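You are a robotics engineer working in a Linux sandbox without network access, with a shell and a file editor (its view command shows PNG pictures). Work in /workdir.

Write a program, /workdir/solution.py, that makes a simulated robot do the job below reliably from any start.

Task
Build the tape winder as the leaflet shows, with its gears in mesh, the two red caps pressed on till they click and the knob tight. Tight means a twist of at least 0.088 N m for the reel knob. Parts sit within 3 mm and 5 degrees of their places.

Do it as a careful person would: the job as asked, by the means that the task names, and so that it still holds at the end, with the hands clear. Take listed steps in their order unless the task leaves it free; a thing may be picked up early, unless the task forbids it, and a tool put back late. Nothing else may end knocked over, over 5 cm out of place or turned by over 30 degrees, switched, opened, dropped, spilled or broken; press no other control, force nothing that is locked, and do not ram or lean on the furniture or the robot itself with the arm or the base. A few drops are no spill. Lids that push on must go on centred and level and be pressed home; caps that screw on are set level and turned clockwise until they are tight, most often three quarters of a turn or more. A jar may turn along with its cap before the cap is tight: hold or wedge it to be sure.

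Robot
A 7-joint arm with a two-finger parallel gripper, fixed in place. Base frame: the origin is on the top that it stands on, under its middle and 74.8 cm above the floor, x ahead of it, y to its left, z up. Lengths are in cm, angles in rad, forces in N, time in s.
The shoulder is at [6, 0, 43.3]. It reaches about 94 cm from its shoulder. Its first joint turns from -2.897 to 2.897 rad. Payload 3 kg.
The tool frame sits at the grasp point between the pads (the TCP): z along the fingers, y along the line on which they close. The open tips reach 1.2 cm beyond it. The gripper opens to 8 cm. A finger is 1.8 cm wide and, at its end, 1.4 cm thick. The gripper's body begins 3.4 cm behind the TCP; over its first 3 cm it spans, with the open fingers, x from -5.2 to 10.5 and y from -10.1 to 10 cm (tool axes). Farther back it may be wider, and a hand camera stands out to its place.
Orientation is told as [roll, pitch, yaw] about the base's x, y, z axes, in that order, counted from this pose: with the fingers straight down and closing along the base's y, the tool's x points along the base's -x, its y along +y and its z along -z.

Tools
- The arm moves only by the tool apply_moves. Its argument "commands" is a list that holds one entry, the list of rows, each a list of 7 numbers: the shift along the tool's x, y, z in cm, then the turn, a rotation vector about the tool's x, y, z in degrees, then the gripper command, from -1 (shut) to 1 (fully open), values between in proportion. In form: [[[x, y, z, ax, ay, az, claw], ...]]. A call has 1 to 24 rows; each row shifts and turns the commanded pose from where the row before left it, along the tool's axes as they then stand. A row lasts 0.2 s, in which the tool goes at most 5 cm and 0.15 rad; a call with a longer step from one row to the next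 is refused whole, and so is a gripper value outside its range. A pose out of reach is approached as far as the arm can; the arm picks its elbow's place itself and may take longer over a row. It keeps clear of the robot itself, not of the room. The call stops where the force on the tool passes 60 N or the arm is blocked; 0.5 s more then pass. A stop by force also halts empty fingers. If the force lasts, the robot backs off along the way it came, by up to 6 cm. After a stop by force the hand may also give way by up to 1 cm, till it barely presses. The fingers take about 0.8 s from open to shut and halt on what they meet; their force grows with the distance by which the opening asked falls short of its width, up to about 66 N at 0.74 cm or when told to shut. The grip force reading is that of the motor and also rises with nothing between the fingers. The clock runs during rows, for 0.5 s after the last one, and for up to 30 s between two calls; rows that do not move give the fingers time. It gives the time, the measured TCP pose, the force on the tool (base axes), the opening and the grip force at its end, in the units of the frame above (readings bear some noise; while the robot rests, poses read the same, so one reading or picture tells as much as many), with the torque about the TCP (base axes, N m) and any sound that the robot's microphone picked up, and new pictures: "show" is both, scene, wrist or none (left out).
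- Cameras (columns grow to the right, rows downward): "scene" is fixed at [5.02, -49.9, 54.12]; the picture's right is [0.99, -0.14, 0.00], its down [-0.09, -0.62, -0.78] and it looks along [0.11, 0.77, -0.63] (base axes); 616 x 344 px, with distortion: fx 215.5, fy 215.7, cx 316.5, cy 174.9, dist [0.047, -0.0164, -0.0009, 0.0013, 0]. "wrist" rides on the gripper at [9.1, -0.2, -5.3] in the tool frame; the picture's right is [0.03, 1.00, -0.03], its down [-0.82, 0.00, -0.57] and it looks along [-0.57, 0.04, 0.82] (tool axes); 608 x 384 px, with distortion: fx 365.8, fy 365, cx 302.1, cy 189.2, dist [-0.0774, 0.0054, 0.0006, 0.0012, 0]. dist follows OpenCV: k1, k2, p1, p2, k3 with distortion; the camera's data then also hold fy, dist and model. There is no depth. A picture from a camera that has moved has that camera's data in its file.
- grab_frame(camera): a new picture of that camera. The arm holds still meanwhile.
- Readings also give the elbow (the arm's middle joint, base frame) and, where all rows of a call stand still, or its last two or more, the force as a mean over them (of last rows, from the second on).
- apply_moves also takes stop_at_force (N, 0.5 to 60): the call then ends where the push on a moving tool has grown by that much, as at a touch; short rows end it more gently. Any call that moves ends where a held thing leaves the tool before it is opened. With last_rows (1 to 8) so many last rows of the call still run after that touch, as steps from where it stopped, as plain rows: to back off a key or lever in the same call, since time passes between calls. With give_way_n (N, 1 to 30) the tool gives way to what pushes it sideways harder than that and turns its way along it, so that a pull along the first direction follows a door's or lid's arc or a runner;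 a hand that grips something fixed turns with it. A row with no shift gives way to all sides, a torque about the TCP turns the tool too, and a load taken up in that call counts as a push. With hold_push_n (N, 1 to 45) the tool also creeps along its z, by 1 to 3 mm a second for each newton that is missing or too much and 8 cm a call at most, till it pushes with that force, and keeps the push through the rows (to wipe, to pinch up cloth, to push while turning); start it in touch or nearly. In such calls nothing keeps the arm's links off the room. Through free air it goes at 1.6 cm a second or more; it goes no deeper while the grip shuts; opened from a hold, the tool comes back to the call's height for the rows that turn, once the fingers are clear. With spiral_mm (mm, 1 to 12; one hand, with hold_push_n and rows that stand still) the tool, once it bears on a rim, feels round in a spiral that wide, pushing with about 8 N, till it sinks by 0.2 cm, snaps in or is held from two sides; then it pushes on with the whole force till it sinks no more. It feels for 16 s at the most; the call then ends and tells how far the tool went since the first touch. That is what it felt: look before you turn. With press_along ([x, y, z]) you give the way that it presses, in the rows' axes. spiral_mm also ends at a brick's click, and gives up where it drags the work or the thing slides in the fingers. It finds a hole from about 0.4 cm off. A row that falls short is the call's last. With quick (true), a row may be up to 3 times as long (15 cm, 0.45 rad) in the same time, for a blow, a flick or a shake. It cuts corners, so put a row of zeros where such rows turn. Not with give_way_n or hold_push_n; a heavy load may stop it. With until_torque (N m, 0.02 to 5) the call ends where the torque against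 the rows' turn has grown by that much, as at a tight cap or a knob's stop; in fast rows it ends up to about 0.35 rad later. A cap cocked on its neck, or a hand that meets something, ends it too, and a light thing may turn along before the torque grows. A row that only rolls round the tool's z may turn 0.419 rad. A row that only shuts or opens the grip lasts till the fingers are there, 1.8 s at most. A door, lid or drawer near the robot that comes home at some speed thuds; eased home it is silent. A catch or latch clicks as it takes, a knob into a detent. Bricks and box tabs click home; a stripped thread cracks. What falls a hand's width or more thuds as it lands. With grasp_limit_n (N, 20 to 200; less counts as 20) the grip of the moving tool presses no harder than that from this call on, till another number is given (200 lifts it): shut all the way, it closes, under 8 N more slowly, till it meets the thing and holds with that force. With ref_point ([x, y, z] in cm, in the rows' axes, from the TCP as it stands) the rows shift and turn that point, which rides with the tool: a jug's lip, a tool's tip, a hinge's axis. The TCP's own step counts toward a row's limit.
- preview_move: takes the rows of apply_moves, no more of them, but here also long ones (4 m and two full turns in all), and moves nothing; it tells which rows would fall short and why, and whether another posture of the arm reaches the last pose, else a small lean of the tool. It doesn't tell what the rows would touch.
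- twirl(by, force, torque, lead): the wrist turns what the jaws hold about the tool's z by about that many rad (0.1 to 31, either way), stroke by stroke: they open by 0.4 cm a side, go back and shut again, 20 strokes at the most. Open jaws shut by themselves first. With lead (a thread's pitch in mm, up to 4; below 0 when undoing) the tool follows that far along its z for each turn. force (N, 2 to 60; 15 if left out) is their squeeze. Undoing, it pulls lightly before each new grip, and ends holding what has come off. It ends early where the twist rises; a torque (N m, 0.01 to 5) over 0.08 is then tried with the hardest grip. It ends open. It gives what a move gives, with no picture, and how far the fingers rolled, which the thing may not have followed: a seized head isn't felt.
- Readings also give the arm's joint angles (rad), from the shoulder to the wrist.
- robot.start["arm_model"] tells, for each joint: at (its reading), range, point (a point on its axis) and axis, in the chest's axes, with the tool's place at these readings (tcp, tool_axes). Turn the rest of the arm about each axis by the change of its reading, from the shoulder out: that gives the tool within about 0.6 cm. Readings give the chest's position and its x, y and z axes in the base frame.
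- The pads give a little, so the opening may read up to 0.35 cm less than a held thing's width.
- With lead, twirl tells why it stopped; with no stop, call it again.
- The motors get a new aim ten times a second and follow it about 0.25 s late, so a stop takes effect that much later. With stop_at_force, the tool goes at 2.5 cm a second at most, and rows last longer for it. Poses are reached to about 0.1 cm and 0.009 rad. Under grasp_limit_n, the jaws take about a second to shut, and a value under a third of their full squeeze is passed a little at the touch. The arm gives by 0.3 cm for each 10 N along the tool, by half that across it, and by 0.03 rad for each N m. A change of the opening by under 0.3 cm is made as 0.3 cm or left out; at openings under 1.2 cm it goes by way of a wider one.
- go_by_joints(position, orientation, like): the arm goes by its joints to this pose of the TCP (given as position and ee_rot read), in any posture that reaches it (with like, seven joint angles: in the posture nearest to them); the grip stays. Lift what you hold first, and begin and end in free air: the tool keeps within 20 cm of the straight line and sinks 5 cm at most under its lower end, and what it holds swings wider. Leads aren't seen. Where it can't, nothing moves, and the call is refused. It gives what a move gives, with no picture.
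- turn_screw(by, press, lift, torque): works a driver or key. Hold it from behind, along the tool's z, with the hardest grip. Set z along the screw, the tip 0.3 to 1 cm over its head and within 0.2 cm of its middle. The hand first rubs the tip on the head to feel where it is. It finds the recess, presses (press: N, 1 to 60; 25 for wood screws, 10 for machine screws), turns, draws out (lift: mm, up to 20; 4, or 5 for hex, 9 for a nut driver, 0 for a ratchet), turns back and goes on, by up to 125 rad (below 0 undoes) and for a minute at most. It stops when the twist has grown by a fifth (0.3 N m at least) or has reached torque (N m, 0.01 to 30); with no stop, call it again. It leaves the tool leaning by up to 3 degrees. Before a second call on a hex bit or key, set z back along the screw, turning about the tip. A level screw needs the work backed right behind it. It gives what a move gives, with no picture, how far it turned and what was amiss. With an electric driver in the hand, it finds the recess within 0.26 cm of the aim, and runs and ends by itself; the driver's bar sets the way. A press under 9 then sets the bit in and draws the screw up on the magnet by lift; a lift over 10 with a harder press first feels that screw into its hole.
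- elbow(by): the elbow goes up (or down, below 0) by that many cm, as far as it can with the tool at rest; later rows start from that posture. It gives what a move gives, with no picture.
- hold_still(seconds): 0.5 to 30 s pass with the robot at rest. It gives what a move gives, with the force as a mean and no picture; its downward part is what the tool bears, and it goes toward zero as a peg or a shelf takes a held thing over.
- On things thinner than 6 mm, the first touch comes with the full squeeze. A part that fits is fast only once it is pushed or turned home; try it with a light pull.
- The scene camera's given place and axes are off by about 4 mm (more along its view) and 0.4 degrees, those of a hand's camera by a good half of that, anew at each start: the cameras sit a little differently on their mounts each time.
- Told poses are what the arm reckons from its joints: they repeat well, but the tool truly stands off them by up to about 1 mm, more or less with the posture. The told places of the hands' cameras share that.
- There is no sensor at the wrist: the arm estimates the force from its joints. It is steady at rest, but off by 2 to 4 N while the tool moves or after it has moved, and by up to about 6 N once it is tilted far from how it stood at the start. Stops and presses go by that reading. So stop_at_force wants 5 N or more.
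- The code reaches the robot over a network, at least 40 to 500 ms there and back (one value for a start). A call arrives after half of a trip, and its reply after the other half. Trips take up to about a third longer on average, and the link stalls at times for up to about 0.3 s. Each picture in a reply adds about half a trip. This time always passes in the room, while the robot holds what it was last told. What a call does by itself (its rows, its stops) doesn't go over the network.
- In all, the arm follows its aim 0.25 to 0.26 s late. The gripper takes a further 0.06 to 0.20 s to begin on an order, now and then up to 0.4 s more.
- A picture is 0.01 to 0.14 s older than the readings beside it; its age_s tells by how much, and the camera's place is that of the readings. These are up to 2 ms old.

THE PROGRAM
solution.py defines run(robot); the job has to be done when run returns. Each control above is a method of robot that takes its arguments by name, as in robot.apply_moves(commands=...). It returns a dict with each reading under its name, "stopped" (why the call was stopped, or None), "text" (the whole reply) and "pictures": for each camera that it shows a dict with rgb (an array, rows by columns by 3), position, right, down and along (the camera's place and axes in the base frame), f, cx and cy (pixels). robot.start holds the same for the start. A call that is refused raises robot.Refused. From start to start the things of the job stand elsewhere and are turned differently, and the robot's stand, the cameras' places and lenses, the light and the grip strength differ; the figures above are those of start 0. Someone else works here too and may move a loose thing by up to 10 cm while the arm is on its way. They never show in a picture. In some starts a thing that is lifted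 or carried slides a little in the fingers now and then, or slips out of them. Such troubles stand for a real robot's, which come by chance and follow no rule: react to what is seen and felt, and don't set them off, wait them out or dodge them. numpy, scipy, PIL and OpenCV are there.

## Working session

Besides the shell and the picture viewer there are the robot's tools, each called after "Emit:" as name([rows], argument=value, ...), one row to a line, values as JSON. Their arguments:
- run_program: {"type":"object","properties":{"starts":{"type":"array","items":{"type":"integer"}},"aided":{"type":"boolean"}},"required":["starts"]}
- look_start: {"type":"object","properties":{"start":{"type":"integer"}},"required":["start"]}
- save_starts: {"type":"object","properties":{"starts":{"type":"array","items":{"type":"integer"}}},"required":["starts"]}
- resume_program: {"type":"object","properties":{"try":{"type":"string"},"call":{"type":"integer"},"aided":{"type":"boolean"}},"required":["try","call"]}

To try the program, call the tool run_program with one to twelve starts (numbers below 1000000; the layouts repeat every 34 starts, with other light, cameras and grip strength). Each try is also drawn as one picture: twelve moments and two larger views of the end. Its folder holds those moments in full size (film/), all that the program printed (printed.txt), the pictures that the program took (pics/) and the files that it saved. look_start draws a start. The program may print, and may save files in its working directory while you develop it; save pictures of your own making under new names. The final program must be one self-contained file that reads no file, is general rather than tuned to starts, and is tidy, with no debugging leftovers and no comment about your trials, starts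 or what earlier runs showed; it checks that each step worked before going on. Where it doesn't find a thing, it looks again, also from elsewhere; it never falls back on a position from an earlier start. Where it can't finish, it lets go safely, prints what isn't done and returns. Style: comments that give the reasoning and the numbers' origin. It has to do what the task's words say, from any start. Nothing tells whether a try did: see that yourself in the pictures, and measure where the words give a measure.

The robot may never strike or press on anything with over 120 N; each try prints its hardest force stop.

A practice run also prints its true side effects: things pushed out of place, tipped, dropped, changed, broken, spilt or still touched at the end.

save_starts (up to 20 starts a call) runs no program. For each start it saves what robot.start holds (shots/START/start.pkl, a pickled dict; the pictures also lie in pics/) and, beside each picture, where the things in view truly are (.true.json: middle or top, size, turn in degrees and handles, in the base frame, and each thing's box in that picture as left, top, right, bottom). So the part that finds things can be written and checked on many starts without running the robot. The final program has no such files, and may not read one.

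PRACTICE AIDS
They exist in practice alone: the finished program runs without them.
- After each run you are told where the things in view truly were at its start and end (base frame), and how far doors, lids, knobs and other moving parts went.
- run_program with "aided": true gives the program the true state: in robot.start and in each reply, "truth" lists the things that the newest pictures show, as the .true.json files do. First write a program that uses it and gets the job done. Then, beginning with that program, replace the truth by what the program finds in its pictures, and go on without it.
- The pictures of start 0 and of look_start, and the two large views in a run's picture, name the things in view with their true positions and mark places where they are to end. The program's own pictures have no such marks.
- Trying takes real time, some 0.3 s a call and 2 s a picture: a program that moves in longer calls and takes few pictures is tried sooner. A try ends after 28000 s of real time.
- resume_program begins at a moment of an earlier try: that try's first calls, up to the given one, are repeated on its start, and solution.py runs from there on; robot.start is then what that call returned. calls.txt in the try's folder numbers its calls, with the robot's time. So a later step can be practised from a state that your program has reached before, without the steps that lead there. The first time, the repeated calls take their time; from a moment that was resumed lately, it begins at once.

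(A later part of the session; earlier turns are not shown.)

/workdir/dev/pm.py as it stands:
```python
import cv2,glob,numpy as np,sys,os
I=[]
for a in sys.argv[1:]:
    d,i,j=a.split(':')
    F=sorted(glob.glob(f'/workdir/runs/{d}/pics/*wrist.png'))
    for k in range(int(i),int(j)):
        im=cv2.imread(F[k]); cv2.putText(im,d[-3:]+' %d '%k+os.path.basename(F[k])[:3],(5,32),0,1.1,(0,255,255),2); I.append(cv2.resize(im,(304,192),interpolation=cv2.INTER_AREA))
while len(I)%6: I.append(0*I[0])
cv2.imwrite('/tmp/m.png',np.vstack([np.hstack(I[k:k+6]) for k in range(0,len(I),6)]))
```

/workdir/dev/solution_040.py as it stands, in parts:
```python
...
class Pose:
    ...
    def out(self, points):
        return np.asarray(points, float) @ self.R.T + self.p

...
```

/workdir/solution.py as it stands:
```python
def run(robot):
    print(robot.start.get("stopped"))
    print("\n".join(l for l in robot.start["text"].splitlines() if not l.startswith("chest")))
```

Emit:
resume_program(try="043_start622", call=202)

```text
start 622: the program ran to its end; ended at 327 s after 0 calls; force stops 0; side effects: winder roller is still touched; picture: runs/047_start622/film.png
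truly, at the start (base frame, cm): large gear middle [33.0, -13.1, 2.4], turned 131.0 degrees; idler gear middle [28.2, -9.6, 1.2], turned 105.0 degrees; reel gear middle [60.9, -50.4, 2.6], turned 166.0 degrees; crank middle [26.8, -18.9, 2.5], turned -38.0 degrees; lower flange middle [55.4, -57.1, 1.6], turned 4.0 degrees; label tape coil middle [57.4, -46.4, 1.4], turned 138.0 degrees; upper flange middle [20.8, -33.4, 1.2], turned -32.0 degrees; guide roller middle [47.2, -57.1, 1.8], turned -88.0 degrees; spindle cap middle [48.7, -39.4, 1.3], turned -131.0 degrees; spindle cap middle [27.4, -26.7, 1.3], turned 57.0 degrees; reel knob middle [32.6, -41.1, 1.4], turned -161.0 degrees
truly, at the end (base frame, cm): large gear middle [37.7, -23.0, 3.9], turned 136.0 degrees; idler gear middle [40.2, -25.9, 2.7], turned -70.0 degrees; reel gear middle [42.1, -28.1, 4.1], turned 134.0 degrees; crank middle [26.8, -18.9, 2.5], turned -38.0 degrees; lower flange middle [55.4, -57.1, 1.6], turned 4.0 degrees; label tape coil middle [57.4, -46.4, 1.4], turned 138.0 degrees; upper flange middle [20.8, -33.5, 1.2], turned -32.0 degrees; guide roller middle [47.2, -57.1, 4.5], turned -89.0 degrees; spindle cap middle [40.2, -25.9, 3.8], turned -155.0 degrees; reel knob middle [32.6, -41.1, 1.4], turned -161.0 degrees; work board middle [37.9, -30.5, 0.3], turned -49.0 degrees; winder base middle [41.5, -27.4, 4.4], turned -49.0 degrees
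None
time_s: 326.7
position: [47.21, -57.12, 4.97]
ee_rot: [0.0, 0.002, -0.601]
wrist_force: [-0.2, -0.3, -0.6]
wrist_torque: [0.08, -0.09, -0.1]
gripper_width: 1.98
gripper_force: 39.6
joint angles: [-1.014, 1.077, 0.082, 1.41, -0.12, 0.66, -0.281]
elbow: [23.31, -26.61, 50.99]
joints allow a turn about the tool's z of: [2.793, -3.665]
stops so far: 1, the hardest at 60 N
```

```bash
cd /workdir && python3 - <<'E'
L=[l.split() for l in open('runs/043_start622/calls.txt')]
t0=0;out=[];g=0
for l in L:
    t=float(l[1]); 
    if l[3]=='grab_frame': g+=1; out.append(f"[{l[0]}:PIC{g}@{t:.0f}]")
    else: out.append(f"{l[0]}:{l[3][0]}{t-t0:.1f}")
    t0=t
print(' '.join(out[:131]))
E
```

```text
1:a1.5 2:g2.0 [3:PIC1@4] 4:g2.0 [5:PIC2@6] 6:a2.3 [7:PIC3@8] 8:g2.2 [9:PIC4@10] 10:g2.4 [11:PIC5@13] 12:a2.3 [13:PIC6@15] 14:g3.0 [15:PIC7@18] 16:g2.5 [17:PIC8@21] 18:g3.8 [19:PIC9@25] 20:g2.5 [21:PIC10@28] 22:g2.4 [23:PIC11@30] 24:g3.1 [25:PIC12@33] 26:a20.9 27:g3.6 [28:PIC13@58] 29:g2.8 [30:PIC14@61] 31:a5.2 32:g2.6 33:a1.6 34:a1.6 35:a1.2 36:a1.8 37:a1.0 38:a1.5 39:g1.4 40:a0.8 41:a1.1 42:g1.9 [43:PIC15@82] 44:g2.1 45:a0.8 [46:PIC16@85] 47:a1.9 48:a1.0 49:a1.2 50:a2.2 51:a4.1 52:a1.2 53:a1.2 [54:PIC17@98] 55:g2.1 [56:PIC18@100] 57:a4.6 58:g3.4 [59:PIC19@109] 60:g1.7 [61:PIC20@110] 62:a4.1 63:g1.6 64:a1.2 65:a1.8 66:a1.2 67:a1.6 68:a1.0 69:a1.3 70:g2.9 71:a1.2 [72:PIC21@128] 73:a1.1 [74:PIC22@130] 75:a1.6 76:a1.2 77:a1.0 78:a5.4 79:a4.3 80:a1.2 81:a1.4 [82:PIC23@146] 83:a1.4 [84:PIC24@147] 85:a3.0 86:a1.6 87:g1.8 88:a1.6 [89:PIC25@155] 90:g2.0 [91:PIC26@158] 92:a2.1 93:g2.4 [94:PIC27@162] 95:a1.2 96:g5.3 97:a0.8 [98:PIC28@170] 99:a2.1 100:a1.0 101:a3.1 102:a1.5 103:a1.2 104:a1.7 105:a1.0 106:a2.5 107:g2.0 108:a1.0 109:a4.0 110:a1.9 111:a1.2 112:a1.2 113:a1.9 114:a1.1 115:g2.5 [116:PIC29@200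] 117:a1.3 [118:PIC30@202] 119:a2.1 120:a1.0 121:a3.2 122:a1.6 123:a1.3 124:a1.6 125:a1.0 126:a2.1 127:g5.1 128:a1.0 129:a1.4 130:a1.0 131:a1.2
```

View /workdir/runs/043_start622/film.png

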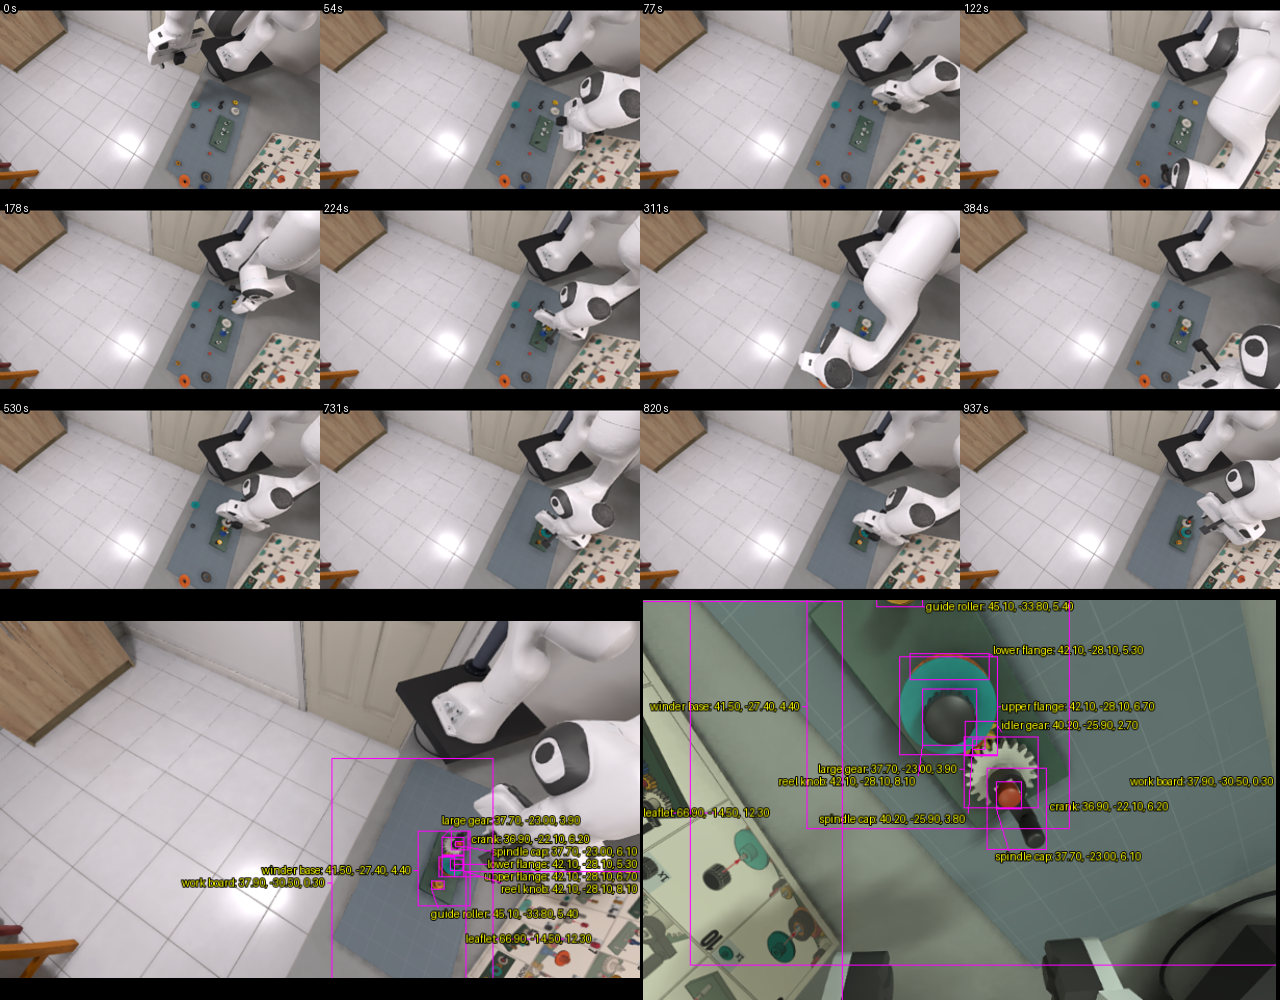

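```bash
cd /workdir && python3 dev/pm.py 043_start622:0:30
```

```text
(no output)
```

View /tmp/m.png

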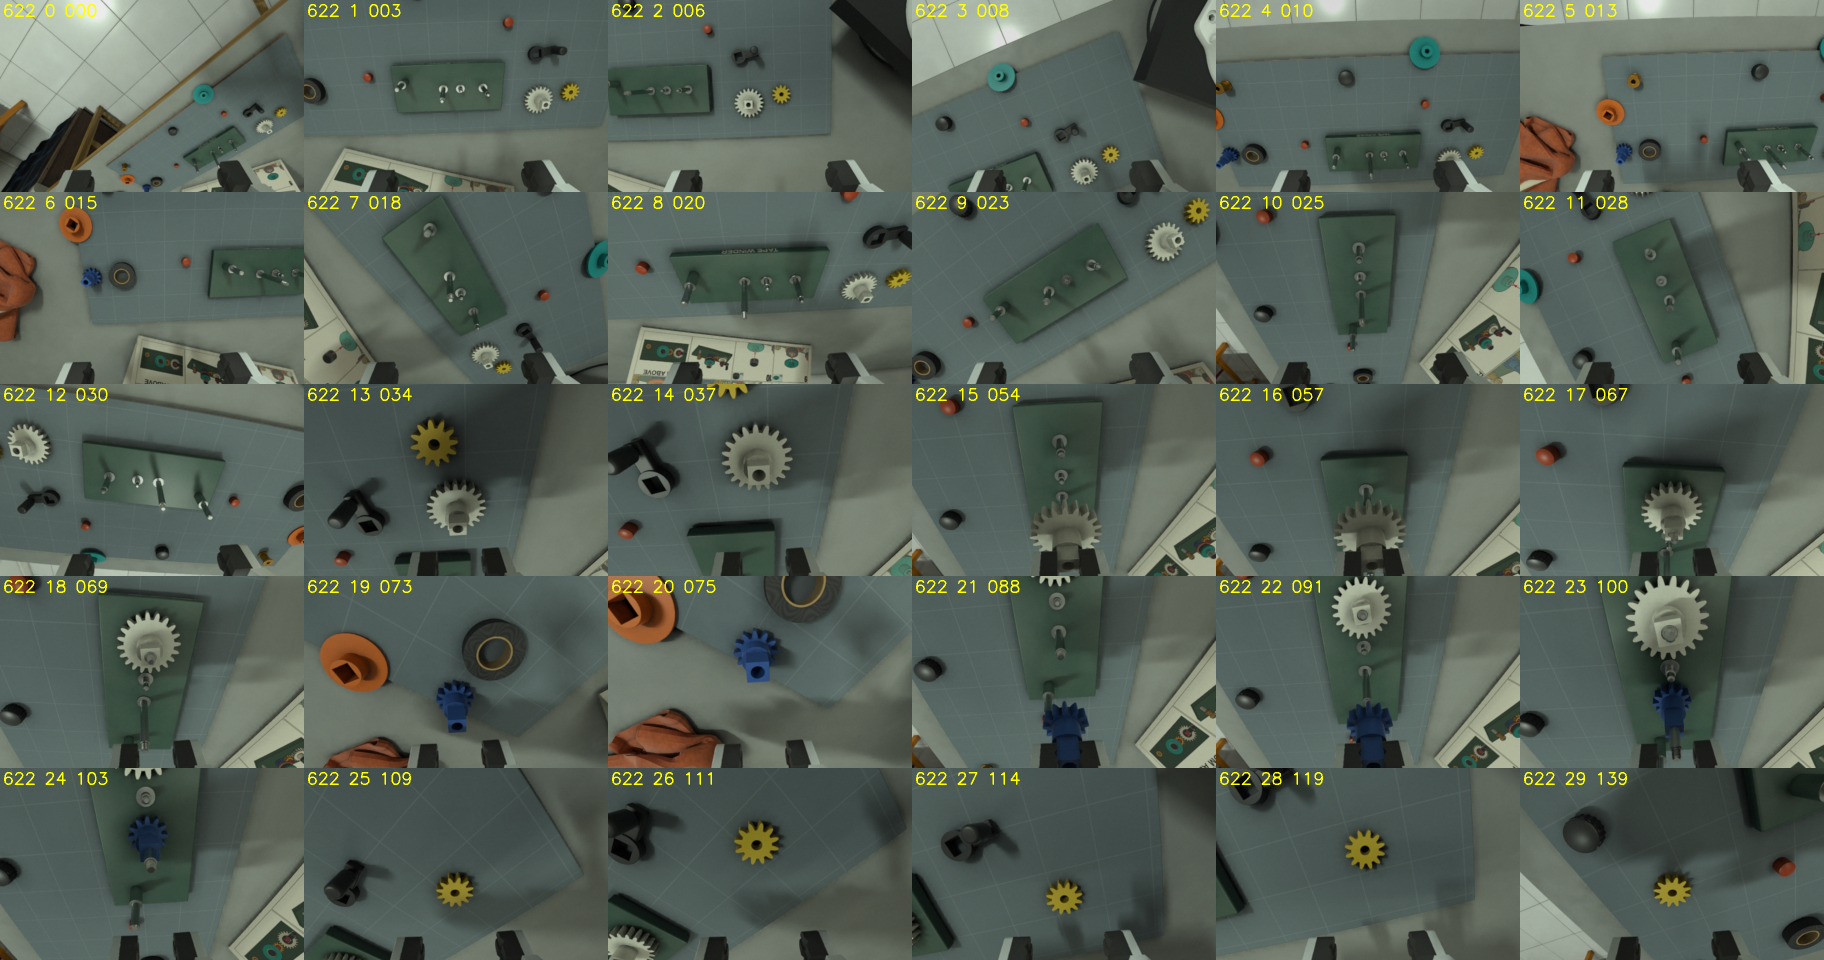

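Emit:
resume_program(try="043_start622", call=99)

```text
start 622: the program ran to its end; ended at 172 s after 0 calls; force stops 1, the hardest at 60 N; side effects: none; picture: runs/048_start622/film.png
truly, at the start (base frame, cm): large gear middle [33.0, -13.1, 2.4], turned 131.0 degrees; idler gear middle [28.2, -9.6, 1.2], turned 105.0 degrees; reel gear middle [60.9, -50.4, 2.6], turned 166.0 degrees; crank middle [26.8, -18.9, 2.5], turned -38.0 degrees; lower flange middle [55.4, -57.1, 1.6], turned 4.0 degrees; label tape coil middle [57.4, -46.4, 1.4], turned 138.0 degrees; upper flange middle [20.8, -33.4, 1.2], turned -32.0 degrees; guide roller middle [47.2, -57.1, 1.8], turned -88.0 degrees; spindle cap middle [48.7, -39.4, 1.3], turned -131.0 degrees; spindle cap middle [27.4, -26.7, 1.3], turned 57.0 degrees; reel knob middle [32.6, -41.1, 1.4], turned -161.0 degrees
truly, at the end (base frame, cm): large gear middle [37.7, -23.0, 3.9], turned 138.0 degrees; idler gear middle [28.2, -9.6, 1.2], turned 105.0 degrees; reel gear middle [42.1, -28.1, 4.1], turned 131.0 degrees; crank middle [26.8, -18.9, 2.5], turned -38.0 degrees; lower flange middle [55.4, -57.1, 1.6], turned 4.0 degrees; label tape coil middle [57.4, -46.4, 1.4], turned 138.0 degrees; upper flange middle [20.8, -33.4, 1.2], turned -32.0 degrees; guide roller middle [47.2, -57.2, 1.8], turned -88.0 degrees; spindle cap middle [48.7, -39.4, 1.3], turned -131.0 degrees; reel knob middle [32.6, -41.1, 1.4], turned -161.0 degrees; winder base middle [41.5, -27.4, 4.4], turned -49.0 degrees; work board middle [37.9, -30.5, 0.3], turned -49.0 degrees; leaflet middle [66.9, -14.5, 12.3], turned -68.0 degrees
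None
time_s: 171.6
position: [32.35, -7.13, 7.65]
ee_rot: [0.0, 0.202, 0.516]
wrist_force: [-0.2, -0.4, -0.6]
mean force: [-0.17, -0.45, -0.56]
wrist_torque: [0.05, 0.01, 0.05]
gripper_width: 4.58
gripper_force: 0.1
joint angles: [-1.08, 0.532, 0.555, 2.74, -1.496, 0.452, 0.417]
elbow: [20.2, -17.51, 66.99]
joints allow a turn about the tool's z of: [1.571, -4.014]
stops so far: 1, the hardest at 60 N
```

Emit:
resume_program(try="043_start622", call=50)

```text
start 622: the program ran to its end; ended at 92 s after 0 calls; force stops 0; side effects: winder big gear is still touched; picture: runs/049_start622/film.png
truly, at the start (base frame, cm): large gear middle [33.0, -13.1, 2.4], turned 131.0 degrees; idler gear middle [28.2, -9.6, 1.2], turned 105.0 degrees; reel gear middle [60.9, -50.4, 2.6], turned 166.0 degrees; crank middle [26.8, -18.9, 2.5], turned -38.0 degrees; lower flange middle [55.4, -57.1, 1.6], turned 4.0 degrees; label tape coil middle [57.4, -46.4, 1.4], turned 138.0 degrees; upper flange middle [20.8, -33.4, 1.2], turned -32.0 degrees; guide roller middle [47.2, -57.1, 1.8], turned -88.0 degrees; spindle cap middle [48.7, -39.4, 1.3], turned -131.0 degrees; spindle cap middle [27.4, -26.7, 1.3], turned 57.0 degrees; reel knob middle [32.6, -41.1, 1.4], turned -161.0 degrees
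truly, at the end (base frame, cm): large gear middle [37.7, -23.0, 7.0], turned 131.0 degrees; reel gear middle [60.9, -50.4, 2.6], turned 166.0 degrees; crank middle [26.8, -18.9, 2.5], turned -38.0 degrees; lower flange middle [55.4, -57.1, 1.6], turned 4.0 degrees; label tape coil middle [57.4, -46.4, 1.4], turned 138.0 degrees; upper flange middle [20.8, -33.4, 1.2], turned -32.0 degrees; guide roller middle [47.2, -57.1, 1.8], turned -88.0 degrees; spindle cap middle [48.7, -39.4, 1.3], turned -131.0 degrees; spindle cap middle [27.4, -26.7, 1.3], turned 57.0 degrees; reel knob middle [32.6, -41.1, 1.4], turned -161.0 degrees; winder base middle [41.5, -27.4, 4.4], turned -49.0 degrees; work board middle [37.9, -30.5, 0.3], turned -49.0 degrees; leaflet middle [66.9, -14.5, 12.3], turned -68.0 degrees
stopped in row 8: the force on the tool changed by as much as was asked; the commanded pose now lies on the row's line, as far along as the tool got
time_s: 91.7
position: [37.65, -23.02, 9.18]
ee_rot: [0.002, -0.002, -0.854]
wrist_force: [-1.5, -1.1, 0.7]
wrist_torque: [0.23, -0.08, 0.05]
gripper_width: 1.25
gripper_force: 40.3
joint angles: [-0.387, 0.471, -0.091, 2.621, 0.703, 0.065, -0.319]
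elbow: [25.81, -8.91, 67.69]
joints allow a turn about the tool's z of: [2.793, -4.712]
stopped in row 8: the force on the tool changed by as much as was asked; the commanded pose now lies on the row's line, as far along as the tool got
```

Emit:
resume_program(try="043_start622", call=51)

```text
start 622: the program ran to its end; ended at 96 s after 0 calls; force stops 1, the hardest at 60 N; side effects: winder big gear is still touched; picture: runs/050_start622/film.png
truly, at the start (base frame, cm): large gear middle [33.0, -13.1, 2.4], turned 131.0 degrees; idler gear middle [28.2, -9.6, 1.2], turned 105.0 degrees; reel gear middle [60.9, -50.4, 2.6], turned 166.0 degrees; crank middle [26.8, -18.9, 2.5], turned -38.0 degrees; lower flange middle [55.4, -57.1, 1.6], turned 4.0 degrees; label tape coil middle [57.4, -46.4, 1.4], turned 138.0 degrees; upper flange middle [20.8, -33.4, 1.2], turned -32.0 degrees; guide roller middle [47.2, -57.1, 1.8], turned -88.0 degrees; spindle cap middle [48.7, -39.4, 1.3], turned -131.0 degrees; spindle cap middle [27.4, -26.7, 1.3], turned 57.0 degrees; reel knob middle [32.6, -41.1, 1.4], turned -161.0 degrees
truly, at the end (base frame, cm): large gear middle [37.7, -23.0, 3.9], turned 138.0 degrees; idler gear middle [28.2, -9.6, 1.2], turned 105.0 degrees; reel gear middle [60.9, -50.4, 2.6], turned 166.0 degrees; crank middle [26.8, -18.9, 2.5], turned -38.0 degrees; lower flange middle [55.4, -57.1, 1.6], turned 4.0 degrees; label tape coil middle [57.4, -46.4, 1.4], turned 138.0 degrees; upper flange middle [20.8, -33.4, 1.2], turned -32.0 degrees; guide roller middle [47.2, -57.2, 1.8], turned -88.0 degrees; spindle cap middle [48.7, -39.4, 1.3], turned -131.0 degrees; spindle cap middle [27.4, -26.7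, 1.3], turned 57.0 degrees; reel knob middle [32.6, -41.1, 1.4], turned -161.0 degrees; winder base middle [41.5, -27.4, 4.4], turned -49.0 degrees; work board middle [37.9, -30.5, 0.3], turned -49.0 degrees; leaflet middle [66.9, -14.5, 12.3], turned -68.0 degrees
stopped in row 18: the force on the tool passed its limit at 60 N (the readings are from after the stop); the commanded pose is now the measured one
time_s: 95.8
position: [37.63, -22.99, 6.01]
ee_rot: [0.0, -0.004, -0.735]
wrist_force: [-0.1, -1.4, -1.5]
wrist_torque: [0.11, 0.0, -0.11]
gripper_width: 1.25
gripper_force: 40.3
joint angles: [-0.517, 0.581, 0.03, 2.578, 0.682, -0.028, -0.442]
elbow: [27.21, -11.81, 65.19]
joints allow a turn about the tool's z of: [2.967, -4.712]
stops so far: 1, the hardest at 60 N
stopped in row 18: the force on the tool passed its limit at 60 N (the readings are from after the stop); the commanded pose is now the measured one
```

```bash
cd /workdir && cp dev/solution_040.py solution.py && ls runs/043_start612/pics/*wrist.png | wc -l; python3 - <<'E'
L=[l.split() for l in open('runs/043_start612/calls.txt')]
t0=0;out=[];g=0
for l in L:
    t=float(l[1]); 
    if l[3]=='grab_frame': g+=1; out.append(f"[{l[0]}:P{g}]")
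    else: out.append(f"{l[3][0]}{t-t0:.1f}")
    t0=t
print(' '.join(out[:500]))
E
python3 dev/pm.py 043_start612:13:43
```

```text
105
a1.5 g3.2 [3:P1] g2.4 [5:P2] a2.6 [7:P3] g2.5 [9:P4] g2.8 [11:P5] a2.6 [13:P6] g3.0 [15:P7] g2.6 [17:P8] g3.8 [19:P9] g2.5 [21:P10] g2.7 [23:P11] g3.2 [25:P12] a22.2 g3.5 [28:P13] a1.5 [30:P14] a6.0 a1.3 a1.8 a1.5 a1.4 a2.0 a1.2 a1.3 g1.7 a1.4 a1.4 a1.7 g2.4 [44:P15] g2.5 [46:P16] a2.6 [48:P17] a1.9 g1.8 [51:P18] g2.9 [53:P19] a2.6 [55:P20] a19.1 g2.7 [58:P21] a1.5 [60:P22] a6.7 a1.3 a2.0 a1.7 a1.4 a1.8 a1.8 a1.7 g2.2 a1.0 a1.7 [72:P23] a1.6 [74:P24] a2.2 a1.4 a1.1 a5.6 a2.1 a1.4 a1.4 [82:P25] a1.5 [84:P26] a5.1 a1.2 g2.0 a1.0 [89:P27] a1.5 [91:P28] a4.2 a1.3 a1.4 a2.0 a1.3 a2.5 a1.2 a1.6 g1.9 a1.3 [102:P29] a1.4 [104:P30] a2.2 a1.4 a1.4 a5.5 a4.7 a1.4 a1.4 [112:P31] a1.7 [114:P32] a3.3 a1.3 g2.3 a1.2 [119:P33] a1.5 [121:P34] a2.3 a1.3 a3.3 a1.6 a1.4 a1.9 a1.2 a1.8 g3.9 a0.9 a1.6 a1.2 a1.3 [135:P35] a1.5 a1.0 a1.5 [139:P36] a1.9 a1.4 a1.4 a3.6 a1.3 a1.4 [146:P37] a1.3 a1.2 [149:P38] a6.3 a1.3 g4.2 a1.0 [154:P39] a1.4 [156:P40] a6.0 a1.4 a1.5 g2.9 [161:P41] g2.4 [163:P42] a2.6 [165:P43] g2.6 [167:P44] g2.8 [169:P45] a2.7 [171:P46] a16.0 g2.7 [174:P47] a1.5 [176:P48] a6.0 a1.3 a3.1 a1.8 a1.4 a1.8 a1.1 a1.8 g3.2 a0.9 a1.6 a1.7 a1.2 a1.0 [191:P49] a1.3 a1.2 a1.1 a1.6 [196:P50] a1.7 a1.1 a1.4 a2.2 a1.4 a1.3 a2.0 a1.2 a2.1 a1.2 a1.1 a1.2 a1.2 a1.6 [211:P51] a1.7 a1.2 a0.9 [215:P52] a5.2 g2.6 [218:P53] g1.8 [220:P54] a4.5 g1.6 a2.6 a2.4 a1.3 a1.8 a1.4 a1.4 g2.1 a1.4 [231:P55] a1.4 [233:P56] a1.6 a1.2 a1.4 a5.0 a1.4 a1.3 [240:P57] a1.5 [242:P58] a4.5 a1.4 g2.4 a1.2 [247:P59] g2.7 [249:P60] a5.4 a1.3 a1.8 a2.3 a1.4 a2.0 a1.4 a2.1 g1.9 a4.2 a1.7 a1.8 a1.4 a4.0 a1.0 g1.7 [266:P61] a1.5 [268:P62] a12.7 a1.3 a1.7 a3.4 a1.4 a2.0 a1.7 a1.2 g2.4 a1.6 [279:P63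] a1.6 [281:P64] a1.9 a1.2 a1.4 a2.4 a5.5 a5.6 a5.6 a1.0 a1.8 a1.3 [292:P65] a1.5 [294:P66] a5.0 a1.7 g3.6 a1.6 [299:P67] a1.5 a1.3 [302:P68] a4.0 a1.3 a1.4 a1.1 a3.3 a2.1 a1.3 a1.8 a1.2 a2.7 g2.1 a1.0 a4.2 a2.1 a1.3 a1.4 a5.4 a1.3 g3.9 [322:P69] a1.6 [324:P70] a5.5 a1.3 a3.1 a1.8 a1.4 a2.0 a1.2 a2.4 g1.7 a1.1 g2.0 [336:P71] g1.9 [338:P72] a1.7 a1.4 a1.2 a2.2 a1.4 a1.4 a1.9 a1.2 a2.1 a1.2 a1.2 a1.3 [351:P73] g2.0 [353:P74] a4.8 a1.3 g2.1 a1.2 [358:P75] a1.5 [360:P76] a4.4 a1.2 a2.8 a2.1 a1.4 a1.9 a1.2 a1.7 g1.8 a1.3 [371:P77] a1.4 [373:P78] a2.0 a1.2 a1.4 a4.3 a5.6 a5.5 a5.6 a5.6 a2.0 a1.8 a1.3 [385:P79] a1.5 [387:P80] a3.4 a1.2 g2.6 a0.9 [392:P81] g2.1 [394:P82] a2.6 g1.8 a2.8 a2.2 a1.3 a1.4 a1.4 a1.4 a1.3 a1.4 a1.4 a1.3 a1.4 a1.2 a1.4 a1.1 a2.2 g2.3 a4.2 a2.0 a0.9 a1.4 a1.4 a2.4 a1.2 g1.4 [421:P83] a1.5 [423:P84] a2.6 a1.3 a2.9 a2.0 a1.4 a1.4 a1.3 a1.4 a1.2 a1.4 a1.3 a1.4 a1.4 a1.4 a1.3 a1.2 a1.7 g1.7 a1.4 [443:P85] a1.4 [445:P86] a1.9 a1.2 a1.4 a5.5 a1.0 a1.4 a1.4 [453:P87] a1.8 [455:P88] a6.7 g3.2 [458:P89] g1.9 [460:P90] a5.2 g1.6 a3.0 a1.9 a1.4 a1.9 a1.4 a1.9 g2.8 a4.1 a1.8 a1.4 a1.4 a6.8 a1.3 a1.1 [477:P91] a1.5 [479:P92] a6.8 a1.2 a3.0 a1.8 a1.3 a2.0 a1.2 a1.7 g1.7 a1.4 [490:P93] a1.4 [492:P94] a2.0 a1.3 a1.2 a4.2 a1.4 a1.3 [499:P95] a1.5
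```

View /tmp/m.png

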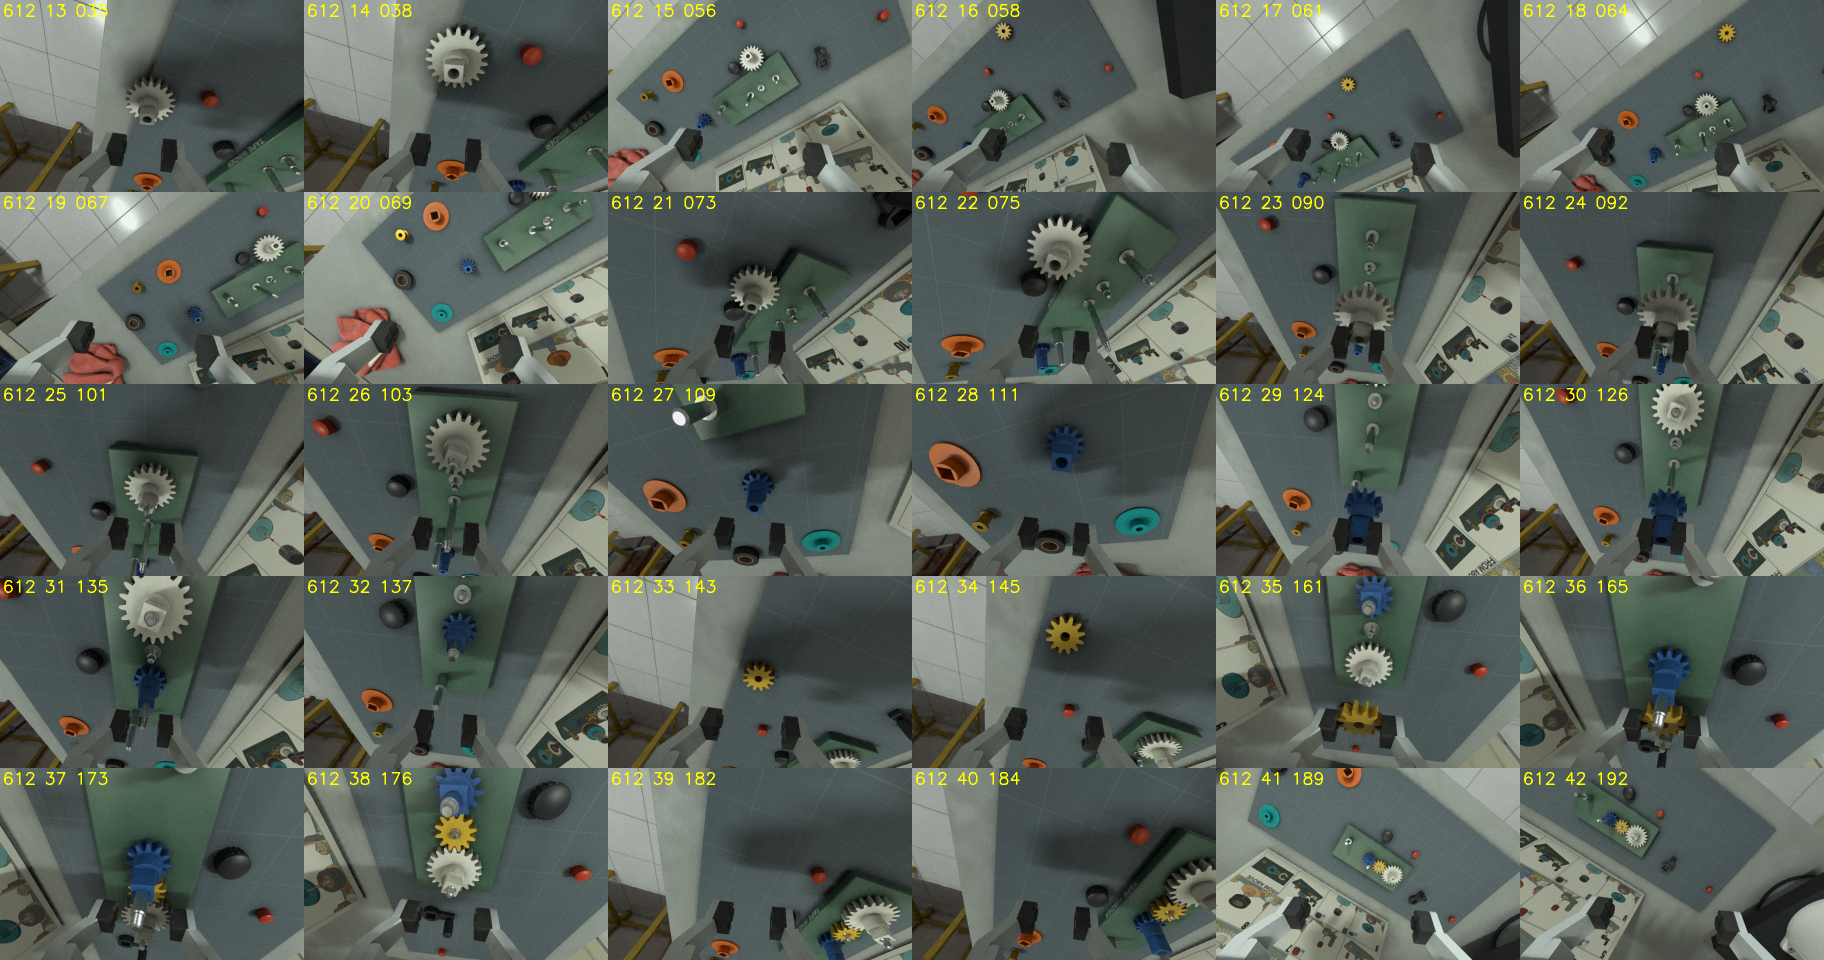

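```bash
cd /workdir && md5sum solution.py runs/043_start622/solution.py runs/040_start482/solution.py && grep -nE "open\(|truth|pickle|imwrite|DBG|import " solution.py; python3 - <<'E'
import glob
from PIL import Image, ImageDraw
ims=[]
for d in sorted(glob.glob('runs/043_start*')):
    p=sorted(glob.glob(d+'/pics/*wrist.png'))
    im=Image.open(p[-2]).convert('RGB')
    ImageDraw.Draw(im).text((5,5),d[-3:],fill=(255,255,0))
    ims.append(im)
W,H=ims[0].size
m=Image.new('RGB',(W*3,H*4))
for i,im in enumerate(ims): m.paste(im,((i%3)*W,(i//3)*H))
m.save('/tmp/m.png')
E
cat runs/040_start*/printed.txt runs/043_start*/printed.txt | sed 's/^[a-z ]*: //' | sort | uniq -c; grep -l "slipped out" runs/04[03]_start*/printed.txt | wc -l
```

```text
47e92ec365cc632178d677706bb2380c  solution.py
47e92ec365cc632178d677706bb2380c  runs/043_start622/solution.py
47e92ec365cc632178d677706bb2380c  runs/040_start482/solution.py
7:import itertools
8:from dataclasses import dataclass, replace
10:import cv2
11:import numpy as np
12:from scipy.spatial.transform import Rotation
     24 The winder is built.
      2 it has slipped between the fingers
      3 it no longer lies where it was seen
      6 it slipped out of the fingers
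      1 the arm was stopped on its way
      3 the fingers didn't close on it
5
```

View /tmp/m.png

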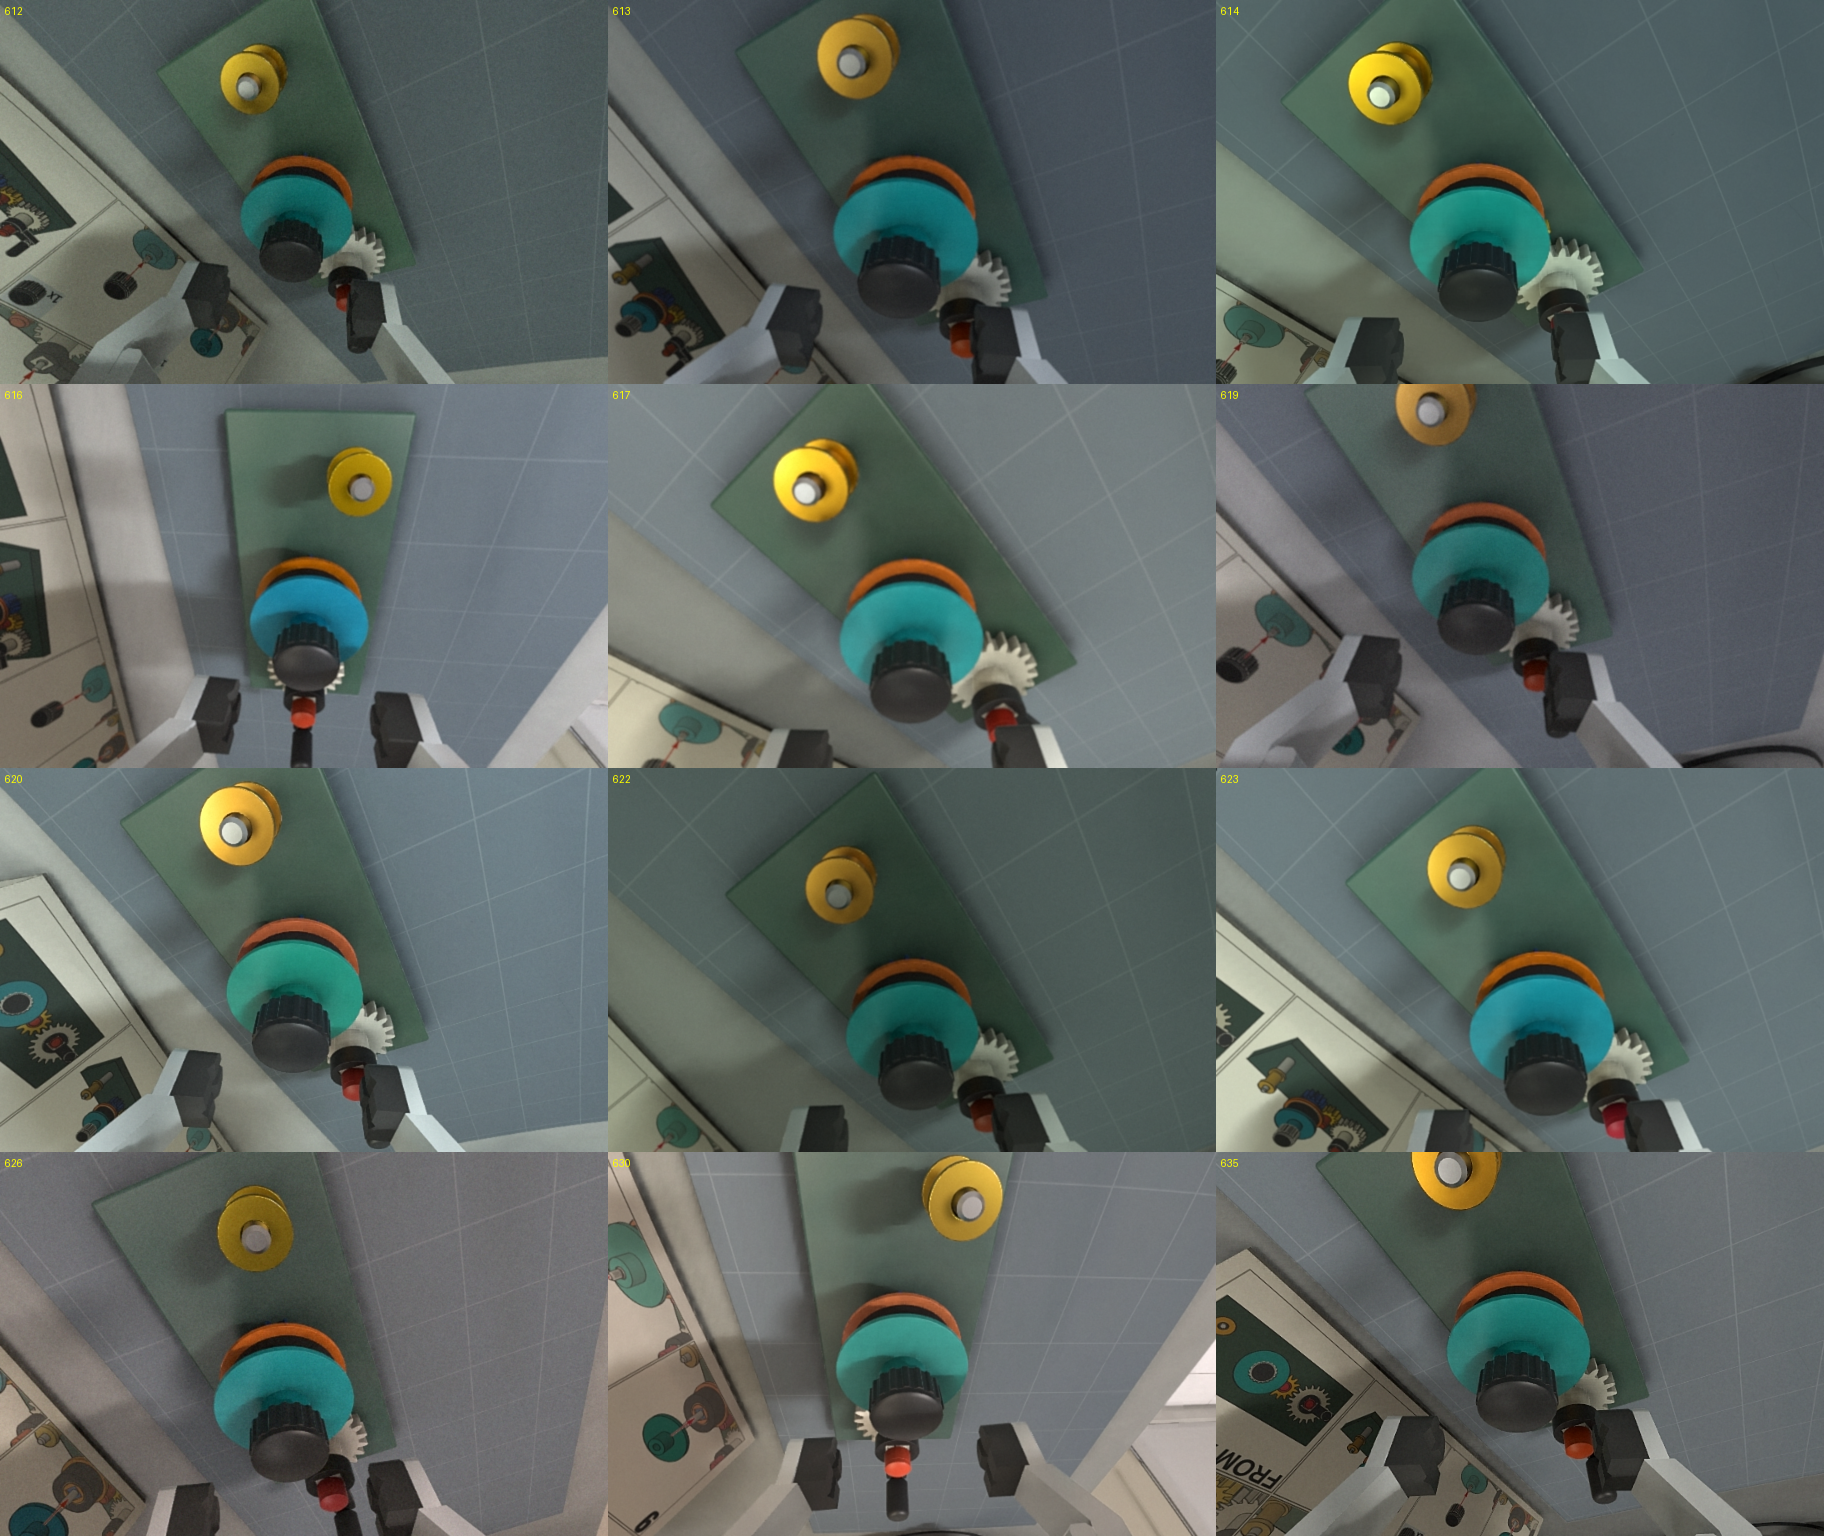

